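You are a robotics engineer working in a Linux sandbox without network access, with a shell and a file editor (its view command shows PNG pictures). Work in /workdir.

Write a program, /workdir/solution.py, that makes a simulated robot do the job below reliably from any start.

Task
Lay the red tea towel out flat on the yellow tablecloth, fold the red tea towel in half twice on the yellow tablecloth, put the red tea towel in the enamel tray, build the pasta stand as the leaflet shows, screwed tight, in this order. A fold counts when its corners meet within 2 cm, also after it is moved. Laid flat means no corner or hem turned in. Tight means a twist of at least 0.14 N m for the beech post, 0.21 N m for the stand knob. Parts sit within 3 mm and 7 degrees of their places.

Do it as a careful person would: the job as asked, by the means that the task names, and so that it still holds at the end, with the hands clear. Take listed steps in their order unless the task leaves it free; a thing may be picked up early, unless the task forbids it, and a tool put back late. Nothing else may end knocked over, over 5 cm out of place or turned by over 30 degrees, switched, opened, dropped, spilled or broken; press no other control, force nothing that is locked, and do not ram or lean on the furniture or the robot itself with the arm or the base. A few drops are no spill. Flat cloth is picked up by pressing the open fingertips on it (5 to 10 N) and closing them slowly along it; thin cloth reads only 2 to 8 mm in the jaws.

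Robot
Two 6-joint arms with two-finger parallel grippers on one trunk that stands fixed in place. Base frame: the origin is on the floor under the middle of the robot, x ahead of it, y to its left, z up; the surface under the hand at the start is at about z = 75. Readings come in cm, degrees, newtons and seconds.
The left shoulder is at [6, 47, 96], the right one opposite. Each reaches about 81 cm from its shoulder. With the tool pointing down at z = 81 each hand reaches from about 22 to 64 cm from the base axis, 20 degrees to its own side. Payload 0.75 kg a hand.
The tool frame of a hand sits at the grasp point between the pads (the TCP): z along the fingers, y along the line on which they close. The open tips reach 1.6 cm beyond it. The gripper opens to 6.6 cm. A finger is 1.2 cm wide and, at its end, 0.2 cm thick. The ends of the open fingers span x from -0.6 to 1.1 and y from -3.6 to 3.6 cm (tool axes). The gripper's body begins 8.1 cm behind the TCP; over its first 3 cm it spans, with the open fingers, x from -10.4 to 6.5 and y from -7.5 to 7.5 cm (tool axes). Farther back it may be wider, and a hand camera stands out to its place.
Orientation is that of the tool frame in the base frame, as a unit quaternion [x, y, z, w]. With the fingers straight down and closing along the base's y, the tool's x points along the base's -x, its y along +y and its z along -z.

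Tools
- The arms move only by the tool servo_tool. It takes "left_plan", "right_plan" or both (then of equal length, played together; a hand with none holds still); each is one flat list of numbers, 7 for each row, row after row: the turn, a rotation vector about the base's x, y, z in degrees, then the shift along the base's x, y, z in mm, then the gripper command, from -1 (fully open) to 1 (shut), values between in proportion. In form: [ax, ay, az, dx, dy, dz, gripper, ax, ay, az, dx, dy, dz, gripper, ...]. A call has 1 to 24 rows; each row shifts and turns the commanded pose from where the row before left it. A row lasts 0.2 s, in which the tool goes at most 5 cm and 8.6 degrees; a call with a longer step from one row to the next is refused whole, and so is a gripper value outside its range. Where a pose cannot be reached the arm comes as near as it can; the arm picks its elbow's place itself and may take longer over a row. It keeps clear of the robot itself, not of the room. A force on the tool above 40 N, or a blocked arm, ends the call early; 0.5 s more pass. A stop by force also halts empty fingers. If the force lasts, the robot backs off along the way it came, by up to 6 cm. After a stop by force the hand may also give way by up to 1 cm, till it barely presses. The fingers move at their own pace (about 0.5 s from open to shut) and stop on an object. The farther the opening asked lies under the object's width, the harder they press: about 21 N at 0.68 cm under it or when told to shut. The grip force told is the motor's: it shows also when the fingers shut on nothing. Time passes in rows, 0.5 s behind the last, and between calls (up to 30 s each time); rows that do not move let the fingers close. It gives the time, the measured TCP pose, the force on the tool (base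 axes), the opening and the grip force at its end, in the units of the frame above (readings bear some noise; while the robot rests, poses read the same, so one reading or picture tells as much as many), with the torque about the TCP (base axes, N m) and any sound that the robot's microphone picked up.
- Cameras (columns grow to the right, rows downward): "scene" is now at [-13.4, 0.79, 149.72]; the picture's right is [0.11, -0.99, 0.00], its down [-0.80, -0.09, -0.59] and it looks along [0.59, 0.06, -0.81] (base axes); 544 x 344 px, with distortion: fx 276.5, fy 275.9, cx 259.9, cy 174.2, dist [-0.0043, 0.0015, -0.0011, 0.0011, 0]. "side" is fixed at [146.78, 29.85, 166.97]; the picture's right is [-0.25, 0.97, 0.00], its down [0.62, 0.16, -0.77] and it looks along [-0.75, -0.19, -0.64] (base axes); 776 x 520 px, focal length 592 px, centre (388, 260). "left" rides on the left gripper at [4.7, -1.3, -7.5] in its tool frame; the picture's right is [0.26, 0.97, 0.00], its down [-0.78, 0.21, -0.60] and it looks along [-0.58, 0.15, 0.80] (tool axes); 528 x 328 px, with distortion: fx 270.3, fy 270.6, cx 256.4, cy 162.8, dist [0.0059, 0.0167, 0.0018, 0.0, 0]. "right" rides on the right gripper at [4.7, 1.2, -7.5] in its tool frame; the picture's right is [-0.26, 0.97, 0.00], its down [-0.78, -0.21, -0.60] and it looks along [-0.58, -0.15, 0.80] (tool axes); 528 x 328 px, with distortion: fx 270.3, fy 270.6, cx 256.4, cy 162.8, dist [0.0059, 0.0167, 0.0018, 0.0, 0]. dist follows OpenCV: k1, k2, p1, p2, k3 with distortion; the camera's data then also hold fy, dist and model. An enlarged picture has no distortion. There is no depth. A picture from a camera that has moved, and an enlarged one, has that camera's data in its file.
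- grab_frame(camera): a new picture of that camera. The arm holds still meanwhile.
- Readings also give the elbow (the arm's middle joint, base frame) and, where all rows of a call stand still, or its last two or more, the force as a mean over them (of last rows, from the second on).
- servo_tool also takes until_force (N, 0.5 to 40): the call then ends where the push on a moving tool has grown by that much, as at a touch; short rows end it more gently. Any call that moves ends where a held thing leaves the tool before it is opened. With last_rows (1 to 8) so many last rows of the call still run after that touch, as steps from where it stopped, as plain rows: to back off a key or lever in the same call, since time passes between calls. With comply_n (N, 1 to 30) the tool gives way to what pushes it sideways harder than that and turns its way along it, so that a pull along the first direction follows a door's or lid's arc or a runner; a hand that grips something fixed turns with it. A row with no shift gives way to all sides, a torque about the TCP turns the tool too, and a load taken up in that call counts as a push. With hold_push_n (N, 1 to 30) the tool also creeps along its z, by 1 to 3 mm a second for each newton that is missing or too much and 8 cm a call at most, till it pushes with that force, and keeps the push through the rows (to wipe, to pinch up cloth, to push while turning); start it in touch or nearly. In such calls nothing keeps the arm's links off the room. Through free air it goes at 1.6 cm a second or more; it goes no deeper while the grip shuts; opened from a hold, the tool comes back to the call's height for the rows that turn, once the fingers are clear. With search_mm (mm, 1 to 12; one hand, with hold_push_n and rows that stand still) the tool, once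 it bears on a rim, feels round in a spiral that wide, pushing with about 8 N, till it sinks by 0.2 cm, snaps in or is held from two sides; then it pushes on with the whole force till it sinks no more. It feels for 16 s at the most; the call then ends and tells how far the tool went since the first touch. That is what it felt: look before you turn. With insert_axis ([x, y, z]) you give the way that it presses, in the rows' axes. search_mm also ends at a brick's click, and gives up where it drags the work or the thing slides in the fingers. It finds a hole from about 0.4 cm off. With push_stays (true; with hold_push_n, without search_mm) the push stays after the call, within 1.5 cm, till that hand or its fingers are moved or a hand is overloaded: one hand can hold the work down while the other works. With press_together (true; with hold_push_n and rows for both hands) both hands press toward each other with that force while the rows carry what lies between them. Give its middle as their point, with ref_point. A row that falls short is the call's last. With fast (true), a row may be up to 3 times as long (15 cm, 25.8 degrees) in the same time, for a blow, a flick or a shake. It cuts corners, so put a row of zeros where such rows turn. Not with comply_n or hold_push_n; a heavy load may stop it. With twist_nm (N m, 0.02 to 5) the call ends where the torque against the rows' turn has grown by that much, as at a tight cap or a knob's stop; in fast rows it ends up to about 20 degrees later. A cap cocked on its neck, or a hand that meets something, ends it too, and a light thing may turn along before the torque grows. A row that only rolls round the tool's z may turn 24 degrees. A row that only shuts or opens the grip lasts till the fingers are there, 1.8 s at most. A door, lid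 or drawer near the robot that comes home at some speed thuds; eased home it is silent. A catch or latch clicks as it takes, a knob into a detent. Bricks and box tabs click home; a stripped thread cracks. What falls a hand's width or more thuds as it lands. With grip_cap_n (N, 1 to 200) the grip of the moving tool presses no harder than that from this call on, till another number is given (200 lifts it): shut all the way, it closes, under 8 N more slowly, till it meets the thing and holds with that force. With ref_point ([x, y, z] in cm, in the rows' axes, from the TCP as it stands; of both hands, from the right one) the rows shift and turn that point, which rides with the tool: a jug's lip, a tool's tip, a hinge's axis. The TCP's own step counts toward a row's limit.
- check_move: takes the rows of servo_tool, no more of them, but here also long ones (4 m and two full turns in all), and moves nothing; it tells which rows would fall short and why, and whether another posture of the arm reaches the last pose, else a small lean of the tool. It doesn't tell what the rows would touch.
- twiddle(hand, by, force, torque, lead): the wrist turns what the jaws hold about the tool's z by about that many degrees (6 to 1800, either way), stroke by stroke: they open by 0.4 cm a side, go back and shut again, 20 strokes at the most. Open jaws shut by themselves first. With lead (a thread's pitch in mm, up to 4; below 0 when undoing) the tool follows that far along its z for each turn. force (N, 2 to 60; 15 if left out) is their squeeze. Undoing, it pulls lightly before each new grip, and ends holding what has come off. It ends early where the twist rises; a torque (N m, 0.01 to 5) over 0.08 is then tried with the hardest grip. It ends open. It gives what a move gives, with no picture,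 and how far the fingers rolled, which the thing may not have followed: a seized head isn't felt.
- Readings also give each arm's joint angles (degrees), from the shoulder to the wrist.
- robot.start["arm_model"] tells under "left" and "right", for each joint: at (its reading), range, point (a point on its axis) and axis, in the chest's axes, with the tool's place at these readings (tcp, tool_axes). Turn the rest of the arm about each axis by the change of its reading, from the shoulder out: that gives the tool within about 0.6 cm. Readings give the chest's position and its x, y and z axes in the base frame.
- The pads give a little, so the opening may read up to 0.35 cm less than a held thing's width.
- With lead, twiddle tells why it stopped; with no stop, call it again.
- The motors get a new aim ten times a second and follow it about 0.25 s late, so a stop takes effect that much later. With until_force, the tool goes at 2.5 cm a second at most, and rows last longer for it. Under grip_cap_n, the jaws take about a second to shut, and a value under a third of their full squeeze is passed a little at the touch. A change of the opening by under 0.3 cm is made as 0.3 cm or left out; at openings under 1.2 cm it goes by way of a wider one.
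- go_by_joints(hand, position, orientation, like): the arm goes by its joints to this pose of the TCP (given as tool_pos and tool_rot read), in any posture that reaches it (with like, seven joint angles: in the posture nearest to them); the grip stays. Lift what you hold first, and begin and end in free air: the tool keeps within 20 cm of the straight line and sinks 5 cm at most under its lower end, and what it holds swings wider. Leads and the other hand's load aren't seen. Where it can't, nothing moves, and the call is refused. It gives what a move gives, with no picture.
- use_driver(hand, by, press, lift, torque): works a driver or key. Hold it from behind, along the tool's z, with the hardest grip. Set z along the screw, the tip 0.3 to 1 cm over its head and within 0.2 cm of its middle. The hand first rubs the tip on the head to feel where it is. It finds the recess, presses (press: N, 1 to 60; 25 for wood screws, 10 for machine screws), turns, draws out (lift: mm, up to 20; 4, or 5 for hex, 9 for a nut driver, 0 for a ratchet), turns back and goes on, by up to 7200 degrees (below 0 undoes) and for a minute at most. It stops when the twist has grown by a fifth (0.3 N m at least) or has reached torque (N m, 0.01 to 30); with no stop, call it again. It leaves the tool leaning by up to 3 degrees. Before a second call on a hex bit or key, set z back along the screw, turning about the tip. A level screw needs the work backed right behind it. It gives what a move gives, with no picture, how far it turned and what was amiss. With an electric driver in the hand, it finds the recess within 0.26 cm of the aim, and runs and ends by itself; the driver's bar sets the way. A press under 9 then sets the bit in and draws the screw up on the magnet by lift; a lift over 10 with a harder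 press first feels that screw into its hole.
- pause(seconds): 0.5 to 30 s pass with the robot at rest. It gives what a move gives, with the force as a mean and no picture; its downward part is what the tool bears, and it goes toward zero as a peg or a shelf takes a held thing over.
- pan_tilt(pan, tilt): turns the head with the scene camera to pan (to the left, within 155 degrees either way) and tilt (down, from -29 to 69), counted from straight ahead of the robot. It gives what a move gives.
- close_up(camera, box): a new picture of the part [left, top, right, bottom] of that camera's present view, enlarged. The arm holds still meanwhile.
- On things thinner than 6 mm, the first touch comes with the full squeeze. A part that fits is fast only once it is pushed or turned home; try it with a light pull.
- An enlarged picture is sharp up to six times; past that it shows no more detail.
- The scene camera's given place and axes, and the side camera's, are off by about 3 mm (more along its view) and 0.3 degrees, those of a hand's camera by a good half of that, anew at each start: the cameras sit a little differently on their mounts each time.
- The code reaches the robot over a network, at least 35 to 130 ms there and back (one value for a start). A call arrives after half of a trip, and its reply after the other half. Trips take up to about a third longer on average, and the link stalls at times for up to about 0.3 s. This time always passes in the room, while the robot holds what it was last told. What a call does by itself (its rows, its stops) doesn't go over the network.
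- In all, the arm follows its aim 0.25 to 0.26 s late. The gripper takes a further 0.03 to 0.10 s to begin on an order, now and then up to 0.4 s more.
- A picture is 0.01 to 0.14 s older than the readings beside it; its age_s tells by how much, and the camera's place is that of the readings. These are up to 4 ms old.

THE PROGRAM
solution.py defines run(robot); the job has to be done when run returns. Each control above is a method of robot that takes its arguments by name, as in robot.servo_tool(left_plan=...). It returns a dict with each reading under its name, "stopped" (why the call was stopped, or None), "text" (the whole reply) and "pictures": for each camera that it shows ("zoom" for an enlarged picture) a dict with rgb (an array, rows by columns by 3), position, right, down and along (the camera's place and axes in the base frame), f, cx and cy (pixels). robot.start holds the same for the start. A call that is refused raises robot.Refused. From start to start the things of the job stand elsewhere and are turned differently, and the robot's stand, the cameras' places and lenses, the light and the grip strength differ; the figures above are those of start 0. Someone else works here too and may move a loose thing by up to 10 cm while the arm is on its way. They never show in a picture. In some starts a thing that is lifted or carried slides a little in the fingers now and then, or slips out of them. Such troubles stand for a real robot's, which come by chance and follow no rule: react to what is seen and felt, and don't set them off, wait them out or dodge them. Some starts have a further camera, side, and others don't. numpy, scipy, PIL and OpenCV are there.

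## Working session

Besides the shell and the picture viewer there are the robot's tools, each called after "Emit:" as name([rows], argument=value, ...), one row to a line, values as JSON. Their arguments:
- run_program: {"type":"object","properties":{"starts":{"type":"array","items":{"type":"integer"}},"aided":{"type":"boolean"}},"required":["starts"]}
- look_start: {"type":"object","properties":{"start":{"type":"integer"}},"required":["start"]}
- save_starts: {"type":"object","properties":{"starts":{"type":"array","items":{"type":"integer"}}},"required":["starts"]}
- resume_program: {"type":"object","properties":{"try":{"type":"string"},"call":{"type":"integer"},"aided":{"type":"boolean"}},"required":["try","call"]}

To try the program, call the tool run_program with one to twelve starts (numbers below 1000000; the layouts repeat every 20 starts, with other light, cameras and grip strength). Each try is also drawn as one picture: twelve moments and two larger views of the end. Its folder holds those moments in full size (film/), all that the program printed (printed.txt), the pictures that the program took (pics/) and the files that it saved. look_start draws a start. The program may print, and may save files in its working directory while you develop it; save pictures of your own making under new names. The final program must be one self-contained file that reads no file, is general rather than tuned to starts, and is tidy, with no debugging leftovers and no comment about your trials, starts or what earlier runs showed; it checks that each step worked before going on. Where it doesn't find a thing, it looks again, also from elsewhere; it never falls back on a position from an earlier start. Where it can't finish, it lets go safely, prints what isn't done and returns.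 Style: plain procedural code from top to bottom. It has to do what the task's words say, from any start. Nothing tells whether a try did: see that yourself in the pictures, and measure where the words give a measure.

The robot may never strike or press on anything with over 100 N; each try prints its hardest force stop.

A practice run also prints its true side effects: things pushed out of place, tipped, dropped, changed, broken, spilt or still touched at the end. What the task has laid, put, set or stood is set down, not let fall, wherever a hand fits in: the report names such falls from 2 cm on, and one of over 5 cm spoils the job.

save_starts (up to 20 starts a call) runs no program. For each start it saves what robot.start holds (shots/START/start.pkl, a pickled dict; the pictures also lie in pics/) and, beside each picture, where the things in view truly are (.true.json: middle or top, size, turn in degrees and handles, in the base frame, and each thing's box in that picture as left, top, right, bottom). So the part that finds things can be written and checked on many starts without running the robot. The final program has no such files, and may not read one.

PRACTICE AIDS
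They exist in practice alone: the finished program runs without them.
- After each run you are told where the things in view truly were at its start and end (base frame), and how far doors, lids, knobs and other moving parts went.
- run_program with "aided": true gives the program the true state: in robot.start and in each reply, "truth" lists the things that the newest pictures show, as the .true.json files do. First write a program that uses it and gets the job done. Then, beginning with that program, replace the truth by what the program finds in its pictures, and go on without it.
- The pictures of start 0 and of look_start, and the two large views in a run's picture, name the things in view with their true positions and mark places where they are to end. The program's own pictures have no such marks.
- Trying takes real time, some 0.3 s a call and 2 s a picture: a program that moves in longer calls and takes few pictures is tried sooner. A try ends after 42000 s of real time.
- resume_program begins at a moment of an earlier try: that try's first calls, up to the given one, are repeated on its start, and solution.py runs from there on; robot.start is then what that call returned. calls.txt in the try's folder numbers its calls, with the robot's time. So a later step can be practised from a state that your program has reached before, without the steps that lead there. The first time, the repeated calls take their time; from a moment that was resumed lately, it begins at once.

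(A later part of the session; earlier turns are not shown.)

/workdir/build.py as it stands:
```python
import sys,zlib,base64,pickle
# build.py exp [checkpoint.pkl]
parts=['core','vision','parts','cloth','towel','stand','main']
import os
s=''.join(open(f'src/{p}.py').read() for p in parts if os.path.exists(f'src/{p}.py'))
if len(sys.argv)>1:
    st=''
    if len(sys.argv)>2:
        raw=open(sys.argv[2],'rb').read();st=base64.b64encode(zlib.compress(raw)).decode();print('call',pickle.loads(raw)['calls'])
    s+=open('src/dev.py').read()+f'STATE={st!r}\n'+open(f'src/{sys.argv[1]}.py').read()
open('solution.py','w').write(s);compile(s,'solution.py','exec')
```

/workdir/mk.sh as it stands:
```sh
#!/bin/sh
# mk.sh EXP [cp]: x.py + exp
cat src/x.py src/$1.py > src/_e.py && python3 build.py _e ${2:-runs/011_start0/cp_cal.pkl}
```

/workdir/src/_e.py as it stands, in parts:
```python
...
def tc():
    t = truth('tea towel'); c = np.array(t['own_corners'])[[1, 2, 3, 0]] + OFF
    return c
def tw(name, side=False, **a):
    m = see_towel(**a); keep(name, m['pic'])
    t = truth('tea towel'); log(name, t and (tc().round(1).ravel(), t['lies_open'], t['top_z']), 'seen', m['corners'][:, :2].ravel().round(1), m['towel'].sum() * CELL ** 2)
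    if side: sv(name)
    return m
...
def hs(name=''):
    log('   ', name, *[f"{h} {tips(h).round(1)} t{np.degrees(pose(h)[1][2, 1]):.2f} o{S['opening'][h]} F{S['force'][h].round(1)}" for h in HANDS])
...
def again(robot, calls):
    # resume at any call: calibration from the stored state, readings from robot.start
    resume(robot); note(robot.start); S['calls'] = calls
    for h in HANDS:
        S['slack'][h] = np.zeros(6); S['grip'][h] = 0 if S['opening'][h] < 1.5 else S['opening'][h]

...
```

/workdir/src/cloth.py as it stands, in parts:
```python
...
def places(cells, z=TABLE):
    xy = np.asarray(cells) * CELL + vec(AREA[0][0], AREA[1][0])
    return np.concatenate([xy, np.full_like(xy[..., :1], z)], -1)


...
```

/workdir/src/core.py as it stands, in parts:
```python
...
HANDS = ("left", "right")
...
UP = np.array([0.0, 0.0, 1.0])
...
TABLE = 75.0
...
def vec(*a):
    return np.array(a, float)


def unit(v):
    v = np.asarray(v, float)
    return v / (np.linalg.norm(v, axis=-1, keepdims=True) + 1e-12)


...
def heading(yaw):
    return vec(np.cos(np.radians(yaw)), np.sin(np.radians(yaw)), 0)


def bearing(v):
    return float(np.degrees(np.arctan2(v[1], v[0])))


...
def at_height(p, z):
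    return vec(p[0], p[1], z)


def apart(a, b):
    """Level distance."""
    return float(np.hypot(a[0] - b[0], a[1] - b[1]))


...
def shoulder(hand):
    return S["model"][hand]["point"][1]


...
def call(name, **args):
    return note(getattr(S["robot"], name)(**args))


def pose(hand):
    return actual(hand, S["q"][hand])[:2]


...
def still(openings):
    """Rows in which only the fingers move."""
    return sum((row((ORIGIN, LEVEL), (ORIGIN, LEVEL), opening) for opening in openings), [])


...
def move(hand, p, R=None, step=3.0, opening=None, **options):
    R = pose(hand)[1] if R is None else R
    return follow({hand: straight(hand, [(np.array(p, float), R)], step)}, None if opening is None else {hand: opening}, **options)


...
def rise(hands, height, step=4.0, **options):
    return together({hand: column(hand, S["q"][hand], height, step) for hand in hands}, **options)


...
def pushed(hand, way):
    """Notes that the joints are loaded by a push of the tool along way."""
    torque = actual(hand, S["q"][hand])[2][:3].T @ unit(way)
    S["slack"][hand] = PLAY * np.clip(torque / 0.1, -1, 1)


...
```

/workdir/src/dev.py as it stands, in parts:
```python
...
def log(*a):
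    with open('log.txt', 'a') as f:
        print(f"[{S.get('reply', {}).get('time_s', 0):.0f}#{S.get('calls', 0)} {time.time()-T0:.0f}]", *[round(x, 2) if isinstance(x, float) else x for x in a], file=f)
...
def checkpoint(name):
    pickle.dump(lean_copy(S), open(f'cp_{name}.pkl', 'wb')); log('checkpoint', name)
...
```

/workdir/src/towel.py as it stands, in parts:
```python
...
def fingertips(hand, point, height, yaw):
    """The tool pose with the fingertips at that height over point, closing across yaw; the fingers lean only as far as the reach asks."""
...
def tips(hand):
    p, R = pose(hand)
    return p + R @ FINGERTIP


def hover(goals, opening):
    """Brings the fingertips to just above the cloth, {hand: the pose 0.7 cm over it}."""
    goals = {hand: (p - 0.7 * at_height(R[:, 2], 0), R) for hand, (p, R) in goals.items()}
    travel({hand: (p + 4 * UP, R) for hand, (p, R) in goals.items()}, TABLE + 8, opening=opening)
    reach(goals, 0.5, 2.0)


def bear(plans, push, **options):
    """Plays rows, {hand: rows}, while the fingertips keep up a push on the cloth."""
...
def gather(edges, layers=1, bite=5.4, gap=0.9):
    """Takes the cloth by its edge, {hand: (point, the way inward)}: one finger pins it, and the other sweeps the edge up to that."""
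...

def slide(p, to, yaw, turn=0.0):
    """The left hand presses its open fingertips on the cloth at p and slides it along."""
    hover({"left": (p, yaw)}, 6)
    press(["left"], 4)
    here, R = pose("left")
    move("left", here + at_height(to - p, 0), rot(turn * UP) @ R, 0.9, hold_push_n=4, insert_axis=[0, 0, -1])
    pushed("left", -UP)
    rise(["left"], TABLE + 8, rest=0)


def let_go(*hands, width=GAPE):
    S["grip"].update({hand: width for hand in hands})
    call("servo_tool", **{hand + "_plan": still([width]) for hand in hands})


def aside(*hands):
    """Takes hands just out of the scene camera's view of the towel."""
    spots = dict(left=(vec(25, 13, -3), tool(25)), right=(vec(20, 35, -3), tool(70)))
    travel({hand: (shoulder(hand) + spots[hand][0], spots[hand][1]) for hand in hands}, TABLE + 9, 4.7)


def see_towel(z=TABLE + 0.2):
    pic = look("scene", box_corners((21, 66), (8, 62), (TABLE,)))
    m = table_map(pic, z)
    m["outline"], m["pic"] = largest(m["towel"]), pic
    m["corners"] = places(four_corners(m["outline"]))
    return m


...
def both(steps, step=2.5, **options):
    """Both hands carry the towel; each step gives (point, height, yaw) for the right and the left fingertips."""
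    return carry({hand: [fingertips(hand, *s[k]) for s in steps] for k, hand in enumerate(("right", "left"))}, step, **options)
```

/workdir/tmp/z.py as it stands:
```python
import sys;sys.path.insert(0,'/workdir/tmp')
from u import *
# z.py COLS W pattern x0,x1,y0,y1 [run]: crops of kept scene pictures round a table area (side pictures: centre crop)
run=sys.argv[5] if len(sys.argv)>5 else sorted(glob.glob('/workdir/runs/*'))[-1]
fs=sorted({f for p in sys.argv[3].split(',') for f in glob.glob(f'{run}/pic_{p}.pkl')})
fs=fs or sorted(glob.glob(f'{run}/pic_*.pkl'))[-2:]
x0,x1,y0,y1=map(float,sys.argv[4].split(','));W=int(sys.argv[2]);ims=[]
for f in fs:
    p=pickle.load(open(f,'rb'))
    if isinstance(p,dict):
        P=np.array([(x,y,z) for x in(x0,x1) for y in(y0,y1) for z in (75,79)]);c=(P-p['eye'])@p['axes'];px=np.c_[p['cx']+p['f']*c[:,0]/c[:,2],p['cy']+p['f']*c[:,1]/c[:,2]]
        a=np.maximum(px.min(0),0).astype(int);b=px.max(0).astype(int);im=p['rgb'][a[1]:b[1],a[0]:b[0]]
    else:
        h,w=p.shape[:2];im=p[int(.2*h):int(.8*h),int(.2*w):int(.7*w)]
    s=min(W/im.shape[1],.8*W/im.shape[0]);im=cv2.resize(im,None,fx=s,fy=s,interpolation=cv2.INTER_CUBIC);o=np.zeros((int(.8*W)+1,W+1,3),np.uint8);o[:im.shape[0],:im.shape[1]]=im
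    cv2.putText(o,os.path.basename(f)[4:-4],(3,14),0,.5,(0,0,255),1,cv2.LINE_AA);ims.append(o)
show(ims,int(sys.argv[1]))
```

View /workdir/tmp/m.png

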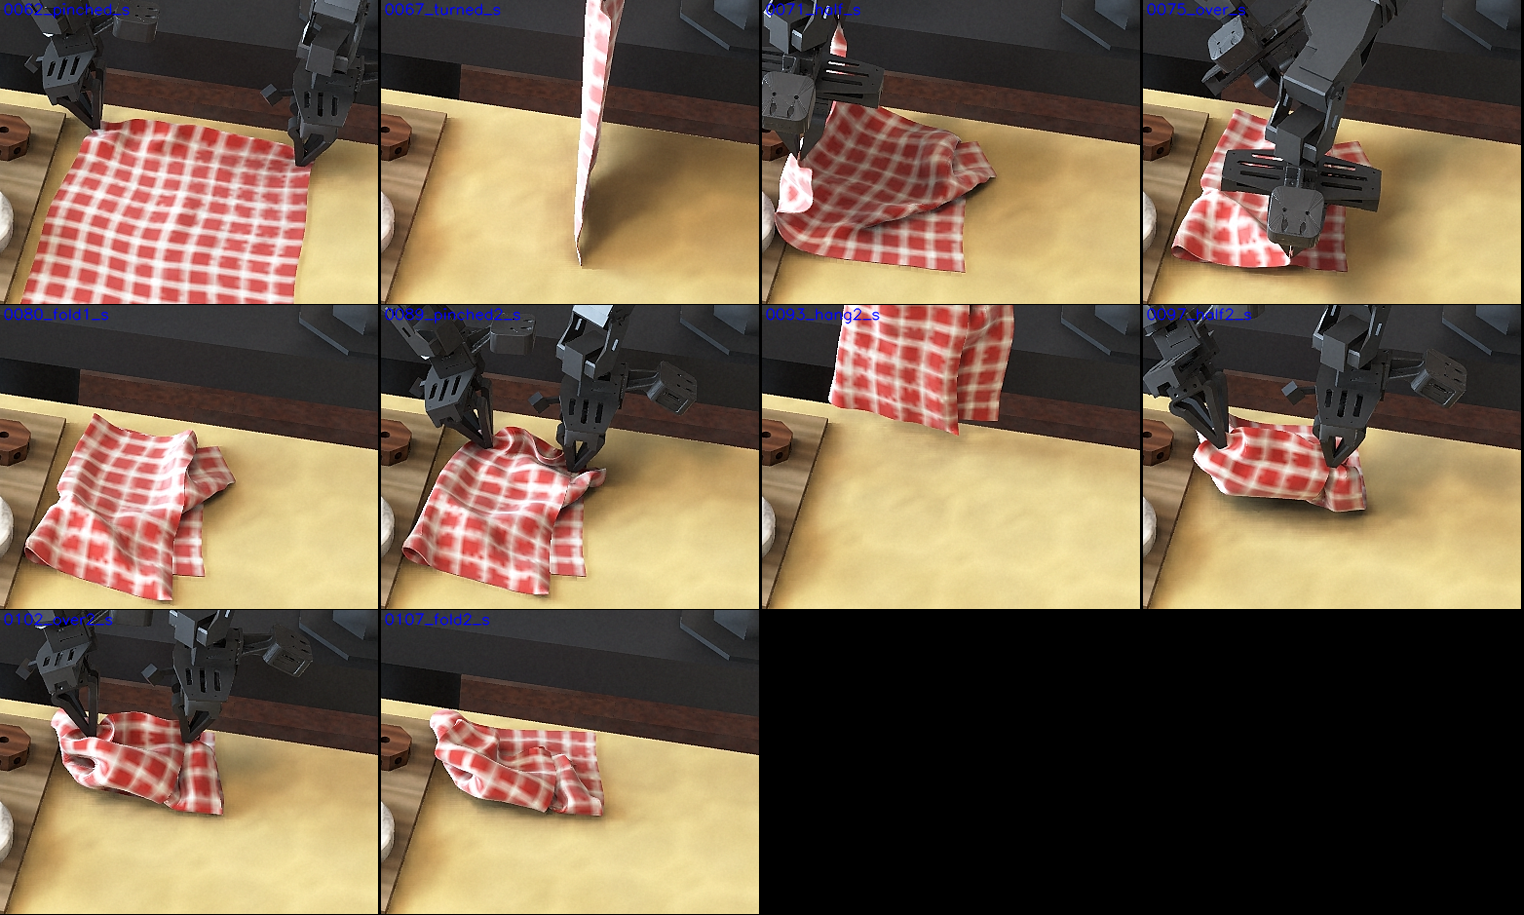

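```bash
cd /workdir
cat > src/e20.py <<'E'

def fold2(drop=4.5, short=6.0):
    t = tc(); m = see_towel(); out = places(m['outline'])
    u = unit(at_height(t[2] + t[3] - t[1] - t[0], 0)); v = np.cross(UP, u); yaw = bearing(v)
    o = (t[0] + t[1]) / 2; side = (out[abs((out - o) @ u - 4) < 2] - o) @ v
    a, b = o + (side.min() + 2.8) * v, o - 2.0 * v
    a, b = (p + (((out[abs((out - p) @ v) < 1] - p) @ u).min() - 0.2) * u for p in (a, b)); log(a, b)
    if not gather(dict(right=(a, u), left=(b, u)), 2, 5.7, 0.5): return hs('empty')
    hs('pinched2'); tw('pinched2', 1)
    r, l = tips('right'), tips('left'); span = apart(r, l) + 0.4; inset = (o - l) @ v
    def bar(x, y, h, a=90): return (vec(x, y, 0), h, a), (vec(x, y, 0) + span * heading(a), h, a)
    Y = 15.5
    if not both([((r, 2, yaw), (l, 2, yaw)), bar(31, Y, 12), bar(28, Y, 21), bar(20.5, Y, 25)], 3): return hs('lost')
    call('pause', seconds=0.7); hs('hang2'); tw('hang2', 1)
    both([bar(20.5, Y, 19.5)], 1.5); hs('gap'); tw('gap', 1)
    both([bar(x, Y, h) for x, h in ((27, 19), (33, 16), (39, 11.5), (42.5, 8.5))], 3); hs('half2'); tw('half2', 1); checkpoint('half2')
    t = tc(); k = (t[2] + t[3]) / 2; m = see_towel(); out = places(m['outline'])
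    near = out[(out[:, 0] < k[0] + 2) & (out[:, 1] < k[1] - 2) & (out[:, 1] > k[1] - 15)]; a = 90 - np.degrees(np.arctan(np.polyfit(near[:, 1], near[:, 0], 1)[0])); log('a', a)
    a = np.clip(a, 82, 98); w = heading(a); n = heading(a - 90); o = k - (inset + span) * w
    def over(d, h): p = o + d * n; return bar(p[0], p[1], h, a)
    both([over(12, 8), over(9, 6.8), over(short, drop)], 2); both([over(short, drop)], 1); hs('over2'); tw('over2', 1)
    let_go(*HANDS); rise(HANDS, TABLE + 10); aside(*HANDS); tw('fold2', 1); checkpoint('fold2')
def run(robot):
    again(robot, 90); tw('fold1'); fold2()
E
./mk.sh e20 runs/019_start0/cp_laid.pkl
```

```text
call 39
```

Emit:
resume_program(try="025_start0", call=90, aided=true)

```text
start 0: the program ran to its end; ended at 201 s after 32 calls; force stops 0; side effects: towel tray was pushed out of place; picture: runs/036_start0/film.png
truly, at the start (base frame, cm): red tea towel middle [46.5, 27.4, 76.0], its own corners [[29.7, 34.5, 75.1], [28.4, 21.3, 75.1], [63.8, 21.8, 75.1], [61.5, 36.3, 75.1]], 51% lying open; yellow tablecloth top [58.6, 16.1, 75.0], turned -90.0 degrees; towel tray top [39.6, 48.6, 75.4], turned -75.0 degrees; marble foot middle [50.1, 3.1, 77.6], turned -90.0 degrees; walnut hub middle [34.6, 5.1, 77.0], turned -90.0 degrees; brass washer middle [49.1, -12.9, 76.9], turned -90.0 degrees; drying rod middle [36.1, -2.4, 77.1], turned -90.0 degrees; drying rod middle [36.1, -6.2, 77.1], turned -90.0 degrees; drying rod middle [36.1, -10.0, 77.1], turned -90.0 degrees; drying rod middle [36.1, -13.8, 77.1], turned -90.0 degrees; drying rod middle [36.1, -17.6, 77.1], turned -90.0 degrees; drying rod middle [36.1, -21.4, 77.1], turned -90.0 degrees; drying rod middle [36.1, -25.2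, 77.1], turned -90.0 degrees; drying rod middle [36.1, -29.0, 77.1], turned -90.0 degrees; beech post middle [55.6, -17.8, 77.7], turned 0.0 degrees; stand knob middle [49.1, -20.9, 77.4], turned -90.0 degrees
truly, at the end (base frame, cm): red tea towel middle [31.0, 23.1, 75.7], its own corners [[21.7, 31.1, 75.1], [27.1, 31.8, 75.4], [25.4, 30.5, 75.4], [21.1, 29.0, 75.7]], 29% lying open; yellow tablecloth top [58.6, 16.1, 75.0], turned -90.0 degrees; towel tray top [40.0, 62.4, 75.4], turned -90.0 degrees; marble foot middle [50.1, 3.1, 77.6], turned -90.0 degrees; walnut hub middle [34.6, 5.1, 77.0], turned -90.0 degrees; brass washer middle [49.1, -12.9, 76.9], turned -90.0 degrees; drying rod middle [36.1, -2.4, 77.1], turned -90.0 degrees; drying rod middle [36.1, -6.2, 77.1], turned -90.0 degrees; drying rod middle [36.1, -10.0, 77.1], turned -90.0 degrees; drying rod middle [36.1, -13.8, 77.1], turned -90.0 degrees; drying rod middle [36.1, -17.6, 77.1], turned -90.0 degrees; drying rod middle [36.1, -21.4, 77.1], turned -90.0 degrees; drying rod middle [36.1, -25.2, 77.1], turned -90.0 degrees; drying rod middle [36.1, -29.0, 77.1], turned -90.0 degrees; beech post middle [55.6, -17.8, 77.7], turned 0.0 degrees; stand knob middle [49.1, -20.9, 77.4], turned -90.0 degrees
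```

```bash
cd /workdir; r=$(ls -d runs/* | tail -1); cut -c1-200 $r/log.txt; cat $r/printed.txt | tail; python3 tmp/z.py 3 480 '*_s' 0,0,0,0
```

```text
[163#91 149] fold1 (array([24.2, 29.8, 75.2, 23.5, 31. , 75.1, 51.2, 30.8, 75.1, 50.8, 32.6, 75.9]), 0.52, 77.1) seen [50.8 32.4 23.8 30.6 24.4 13.2 52.  14.2] 489.68
[163#92 149] [23.21 15.66 75.15] [23.16 28.37 75.15]
[173#97 171]     bear left [26.1 28.1 75.3] t-2.50 o6.26 F[ 2.5 -1.6 -0.1] right [26.  15.8 75.4] t-1.67 o6.19 F[-0.6 -1.9  6.4]
[174#98 177]     bear left [26.  28.2 75. ] t-1.63 o6.19 F[-3.2  3.6 15. ] right [26.1 15.8 75.4] t-1.71 o6.16 F[-2.7 -7.6  9.3]
[175#99 183]     bear left [25.9 28.2 75. ] t-1.04 o6.26 F[-3.2  2.   7.7] right [26.  15.9 75.5] t-1.34 o6.19 F[-3.  -8.1  8.7]
[178#100 195]     bear left [28.3 28.2 75.1] t-0.80 o0.4 F[-7.4  1.8 10.1] right [28.1 16.3 75.5] t-0.90 o1.12 F[ -7.6 -12.6   9.3]
[178#100 195]     pinched2 left [28.3 28.2 75.1] t-0.80 o0.4 F[-7.4  1.8 10.1] right [28.1 16.3 75.5] t-0.90 o1.12 F[ -7.6 -12.6   9.3]
[178#101 196] pinched2 (array([27.5, 30.8, 76.6, 26.2, 30.4, 75.1, 50.5, 31.6, 75.1, 49.9, 33.4, 75.8]), 0.44, 78.5) seen [29.  26.8 27.2 17.6 51.8 14.8 50.  33.4] 256.76
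[183#104 223]     hang2 left [ 21.5  27.6 100.1] t-0.95 o0.36 F[ 4.  -3.8  0.8] right [21.5 15.5 98.7] t-6.74 o1.12 F[ 1.8  5.9 -1.2]
[183#105 224] hang2 (array([ 21. ,  30.4, 101.6,  20.3,  30. ,  98.7,  21.4,  32. ,  77.4,  21.7,  34.2,  78.1]), 0.07, 103.5) seen [36.6 43.4 24.6 33.2 22.8 17.2 39.4 25. ] 312.8
[185#107 235]     gap left [20.3 27.8 94.4] t0.29 o0.36 F[ 0.6 -0.7  2.4] right [20.4 15.4 95.1] t-5.73 o1.12 F[0.4 3.1 2.6]
[185#108 236] gap (array([19.8, 30.6, 95.9, 19. , 30.2, 93. , 18.5, 29.6, 71.3, 18.9, 30.2, 71.9]), 0.1, 97.7) seen [29.8 39.6 22.8 32.4 22.2 15.2 34.4 23.6] 188.28
[189#110 255]     half2 left [41.8 27.8 83. ] t1.40 o0.36 F[-5.2  3.1 -0.2] right [42.2 15.2 82.9] t-18.85 o1.12 F[-1.9 -3.   1.7]
[189#111 256] half2 (array([41.3, 30.4, 84.4, 40.4, 30.2, 81.6, 22.8, 29.8, 75.7, 23.6, 31.8, 75.1]), 0.36, 86.3) seen [24.6 13.2 49.8 17.2 48.  33.6 24.2 31.6] 467.48
[189#112 258] checkpoint half2
[189#113 259] a 96.1
[193#115 280]     over2 left [29.5 29.  79.5] t-0.05 o0.36 F[ 4.3 -2.3 -2. ] right [30.7 16.7 79. ] t-13.05 o1.12 F[ 2.5  4.2 -2.5]
[193#116 281] over2 (array([28.5, 31.6, 81. , 28.1, 31.2, 78. , 21.6, 29.2, 75.7, 22.1, 31.4, 75.1]), 0.28, 82.8) seen [26.4 13.2 38.  19.6 36.8 31.2 22.4 31. ] 199.92
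[201#121 297] fold2 (array([27.5, 32. , 75.4, 25.8, 30.8, 75.4, 21.5, 29.2, 75.7, 22.1, 31.4, 75.1]), 0.29, 78.9) seen [26.  13.2 39.6 15.2 37.4 33.8 22.2 31. ] 295.88
[201#122 298] checkpoint fold2
```

View /workdir/tmp/m.png

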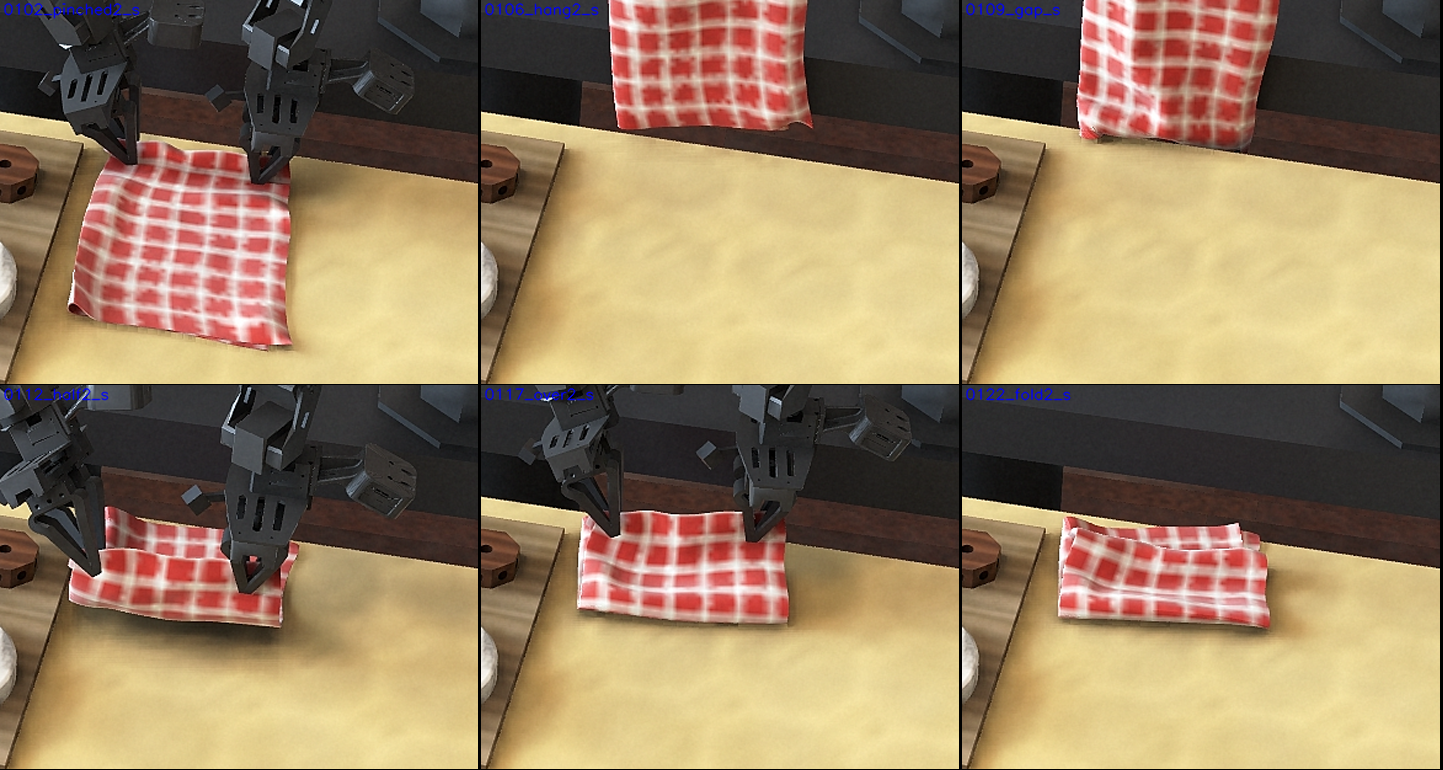

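```bash
cd /workdir
python3 - <<'E'
s=open('src/towel.py').read()
a=s.index('def slide(');b=s.index('def let_go(')
s=s[:a]+'''def stroke(p, by):
    """The left hand presses its shut fingertips on the cloth at p and slides the top layer along."""
    hover({"left": fingertips("left", p, 0.7, bearing(p - shoulder("left")))}, 0)
    bear({"left": still([0] * 6)}, 5, push_stays=True)
    move("left", pose("left")[0] + at_height(by, 0), step=0.5, hold_push_n=5, insert_axis=[0, 0, -1])
    hs('stroked')
    pushed("left", -UP)
    rise(["left"], TABLE + 5, rest=0)


'''+s[b:]
open('src/towel.py','w').write(s)
s=open('src/e20.py').read()
s=s.replace("((27, 19), (33, 16), (39, 11.5), (42.5, 8.5))","((27, 19), (33, 17), (39, 13.5), (44, 10.5))")
s=s.replace("both([over(12, 8), over(9, 6.8), over(short, drop)], 2)","both([over(13, 10.8), over(10, 10), over(8, 8.7), over(6.3, 7), over(short, drop)], 2)").replace("short=6.0","short=5.0").replace("drop=4.5","drop=4.8")
s=s.replace("tw('fold1'); fold2()","""tw('fold1'); t = tc()
    stroke(t[3] + vec(-3, -12, 0), t[2] - t[3]); tw('s1'); t = tc()
    stroke(t[0] + vec(3.5, -3.5, 0), t[1] - t[0] - vec(0.3, 0, 0)); aside('left'); tw('s2', 1); checkpoint('s2')
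    fold2()""")
open('src/e20.py','w').write(s)
E
./mk.sh e20 runs/019_start0/cp_laid.pkl
```

```text
call 39
```

Emit:
resume_program(try="025_start0", call=90, aided=true)

```text
start 0: the program ran to its end; ended at 221 s after 44 calls; force stops 0; side effects: towel tray was pushed out of place; picture: runs/037_start0/film.png
truly, at the start (base frame, cm): red tea towel middle [46.5, 27.4, 76.0], its own corners [[29.7, 34.5, 75.1], [28.4, 21.3, 75.1], [63.8, 21.8, 75.1], [61.5, 36.3, 75.1]], 51% lying open; yellow tablecloth top [58.6, 16.1, 75.0], turned -90.0 degrees; towel tray top [39.6, 48.6, 75.4], turned -75.0 degrees; marble foot middle [50.1, 3.1, 77.6], turned -90.0 degrees; walnut hub middle [34.6, 5.1, 77.0], turned -90.0 degrees; brass washer middle [49.1, -12.9, 76.9], turned -90.0 degrees; drying rod middle [36.1, -2.4, 77.1], turned -90.0 degrees; drying rod middle [36.1, -6.2, 77.1], turned -90.0 degrees; drying rod middle [36.1, -10.0, 77.1], turned -90.0 degrees; drying rod middle [36.1, -13.8, 77.1], turned -90.0 degrees; drying rod middle [36.1, -17.6, 77.1], turned -90.0 degrees; drying rod middle [36.1, -21.4, 77.1], turned -90.0 degrees; drying rod middle [36.1, -25.2, 77.1], turned -90.0 degrees; drying rod middle [36.1, -29.0, 77.1], turned -90.0 degrees; beech post middle [55.6, -17.8, 77.7], turned 0.0 degrees; stand knob middle [49.1, -20.9, 77.4], turned -90.0 degrees
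truly, at the end (base frame, cm): red tea towel middle [34.7, 22.1, 75.7], its own corners [[27.1, 31.0, 75.1], [28.8, 30.8, 75.4], [27.8, 29.4, 75.6], [26.0, 27.7, 75.4]], 27% lying open; yellow tablecloth top [58.6, 16.1, 75.0], turned -90.0 degrees; towel tray top [40.0, 62.4, 75.4], turned -90.0 degrees; marble foot middle [50.1, 3.1, 77.6], turned -90.0 degrees; walnut hub middle [34.6, 5.1, 77.0], turned -90.0 degrees; brass washer middle [49.1, -12.9, 76.9], turned -90.0 degrees; drying rod middle [36.1, -2.4, 77.1], turned -90.0 degrees; drying rod middle [36.1, -6.2, 77.1], turned -90.0 degrees; drying rod middle [36.1, -10.0, 77.1], turned -90.0 degrees; drying rod middle [36.1, -13.8, 77.1], turned -90.0 degrees; drying rod middle [36.1, -17.6, 77.1], turned -90.0 degrees; drying rod middle [36.1, -21.4, 77.1], turned -90.0 degrees; drying rod middle [36.1, -25.2, 77.1], turned -90.0 degrees; drying rod middle [36.1, -29.0, 77.1], turned -90.0 degrees; beech post middle [55.6, -17.8, 77.7], turned 0.0 degrees; stand knob middle [49.1, -20.9, 77.4], turned -90.0 degrees
```

```bash
cd /workdir; r=$(ls -d runs/* | tail -1); cut -c1-200 $r/log.txt; cat $r/printed.txt | tail; python3 tmp/z.py 4 380 '*_s' 0,0,0,0
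```

```text
[163#91 1] fold1 (array([24.2, 29.8, 75.2, 23.5, 31. , 75.1, 51.2, 30.8, 75.1, 50.8, 32.6, 75.9]), 0.52, 77.1) seen [50.8 32.4 23.8 30.6 24.4 13.2 52.  14.2] 490.12
[171#95 33]     bear left [48.3 20.2 75.2] t-0.11 o0.0 F[-3.8  2.3  4.3] right [ 25.9 -12.6  91.6] t0.12 o2.99 F[4.  6.2 0.2]
[173#96 46]     stroked left [49.2 18.7 75.2] t0.08 o0.0 F[-6.8  6.4  7.5] right [ 25.9 -12.6  91.6] t0.12 o2.99 F[ 3.5  6.2 -0.8]
[174#98 54] s1 (array([26.4, 29.8, 75.2, 25.8, 30.8, 75.1, 53.7, 28.4, 75.1, 53.7, 30. , 76.2]), 0.52, 77.0) seen [53.8 30.  26.2 30.6 25.4 13.2 53.4 12. ] 513.0
[180#101 70]     bear left [29.7 26.3 75. ] t0.06 o0.0 F[ 0.1 -0.1  6.1] right [ 25.9 -12.6  91.6] t0.12 o2.99 F[4.2 6.3 0.4]
[182#102 83]     stroked left [29.5 26.6 75.1] t0.06 o0.0 F[ 3.6 -7.9  8.3] right [ 25.9 -12.6  91.6] t0.12 o2.99 F[3.3 5.8 0.5]
[186#105 98] s2 (array([26.1, 30.2, 75.3, 25.7, 31. , 75.1, 53.7, 28.4, 75.1, 53.7, 30. , 76.2]), 0.51, 77.1) seen [53.8 30.  26.  30.8 25.2 13.4 53.2 12. ] 514.28
[186#106 99] checkpoint s2
[186#107 100] [24.22 16.13 75.2 ] [25.24 28.68 75.2 ]
[193#110 128]     bear left [28.1 28.6 75. ] t-1.62 o6.12 F[-0.4  1.  11.4] right [27.2 16.2 75.5] t-1.41 o6.19 F[1.1 2.2 4.5]
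[194#111 139]     bear left [28.  28.6 75. ] t-1.56 o6.19 F[-0.3  0.6 13. ] right [27.2 16.3 75.4] t-1.58 o6.19 F[-2.8 -8.1  9.4]
[198#112 170]     bear left [30.1 28.6 75.1] t-0.62 o0.43 F[-6.5  2.7  7.4] right [29.3 16.6 75.6] t-1.48 o0.4 F[ -6.3 -10.5   8.8]
[198#112 170]     pinched2 left [30.1 28.6 75.1] t-0.62 o0.43 F[-6.5  2.7  7.4] right [29.3 16.6 75.6] t-1.48 o0.4 F[ -6.3 -10.5   8.8]
[198#113 172] pinched2 (array([29.9, 31. , 76.7, 30.1, 30.2, 76.4, 52.8, 28.8, 75.1, 52.6, 30.4, 76.2]), 0.43, 78.4) seen [52.6 12.6 52.8 30.2 38.8 30.  40.4 17.8] 167.76
[203#116 214]     hang2 left [ 21.4  27.9 100.5] t-1.20 o0.43 F[ 3.6 -4.   0.7] right [21.3 16.  98.6] t-6.59 o0.32 F[-0.4 -1.4 -3.9]
[203#117 216] hang2 (array([ 21.1,  30.4, 101.9,  21.3,  29.6, 101.7,  22.3,  31.2,  77.6,  23.5,  33.2,  78.2]), 0.08, 103.7) seen [36.4 42.  22.6 30.2 24.6 18.  40.8 31. ] 288.0
[205#119 232]     gap left [20.5 27.8 94.2] t0.19 o0.43 F[ 1.1 -2.2  3.4] right [20.3 15.3 94.1] t-5.63 o0.32 F[1.6 8.8 1.2]
[205#120 234] gap (array([20.3, 30.4, 95.7, 20.5, 29.6, 95.5, 21.2, 29.8, 71.2, 22.1, 31.8, 74.8]), 0.09, 97.5) seen [33.  35.  25.8 34.2 22.2 15.  32.6 24.4] 144.56
[208#122 263]     half2 left [43.7 27.7 84.5] t1.37 o0.43 F[-6.  -0.2  2.3] right [43.6 15.1 86. ] t-21.15 o0.32 F[1.9 5.3 1.5]
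[208#123 265] half2 (array([43.4, 30. , 85.9, 43.6, 29.2, 85.6, 27.3, 28.4, 75.3, 29. , 31.4, 75.2]), 0.32, 88.3) seen [29.4 31.2 29.2 13.2 50.6 14.8 53.4 30.6] 437.68
[208#124 267] checkpoint half2
[208#125 268] a 99.01
[213#127 298]     over2 left [33.1 28.9 79.5] t0.63 o0.43 F[-0.5 -3.3 -4.6] right [34.8 16.1 79.1] t-17.00 o0.32 F[-6.3 -8.2  1.8]
[213#128 299] over2 (array([32.4, 31. , 81. , 32.7, 30.4, 80.7, 26.4, 28. , 75.3, 27.5, 31.2, 75.3]), 0.26, 82.8) seen [42.  18.2 41.4 31.2 27.8 31.  30.6 12.8] 197.24
[221#133 328] fold2 (array([29.2, 31. , 75.4, 28.2, 29.6, 75.6, 26.4, 28. , 75.4, 27.5, 31.2, 75.1]), 0.27, 78.2) seen [43.6 14.2 41.6 32.6 27.8 30.8 30.4 12.8] 279.76
[221#134 329] checkpoint fold2
```

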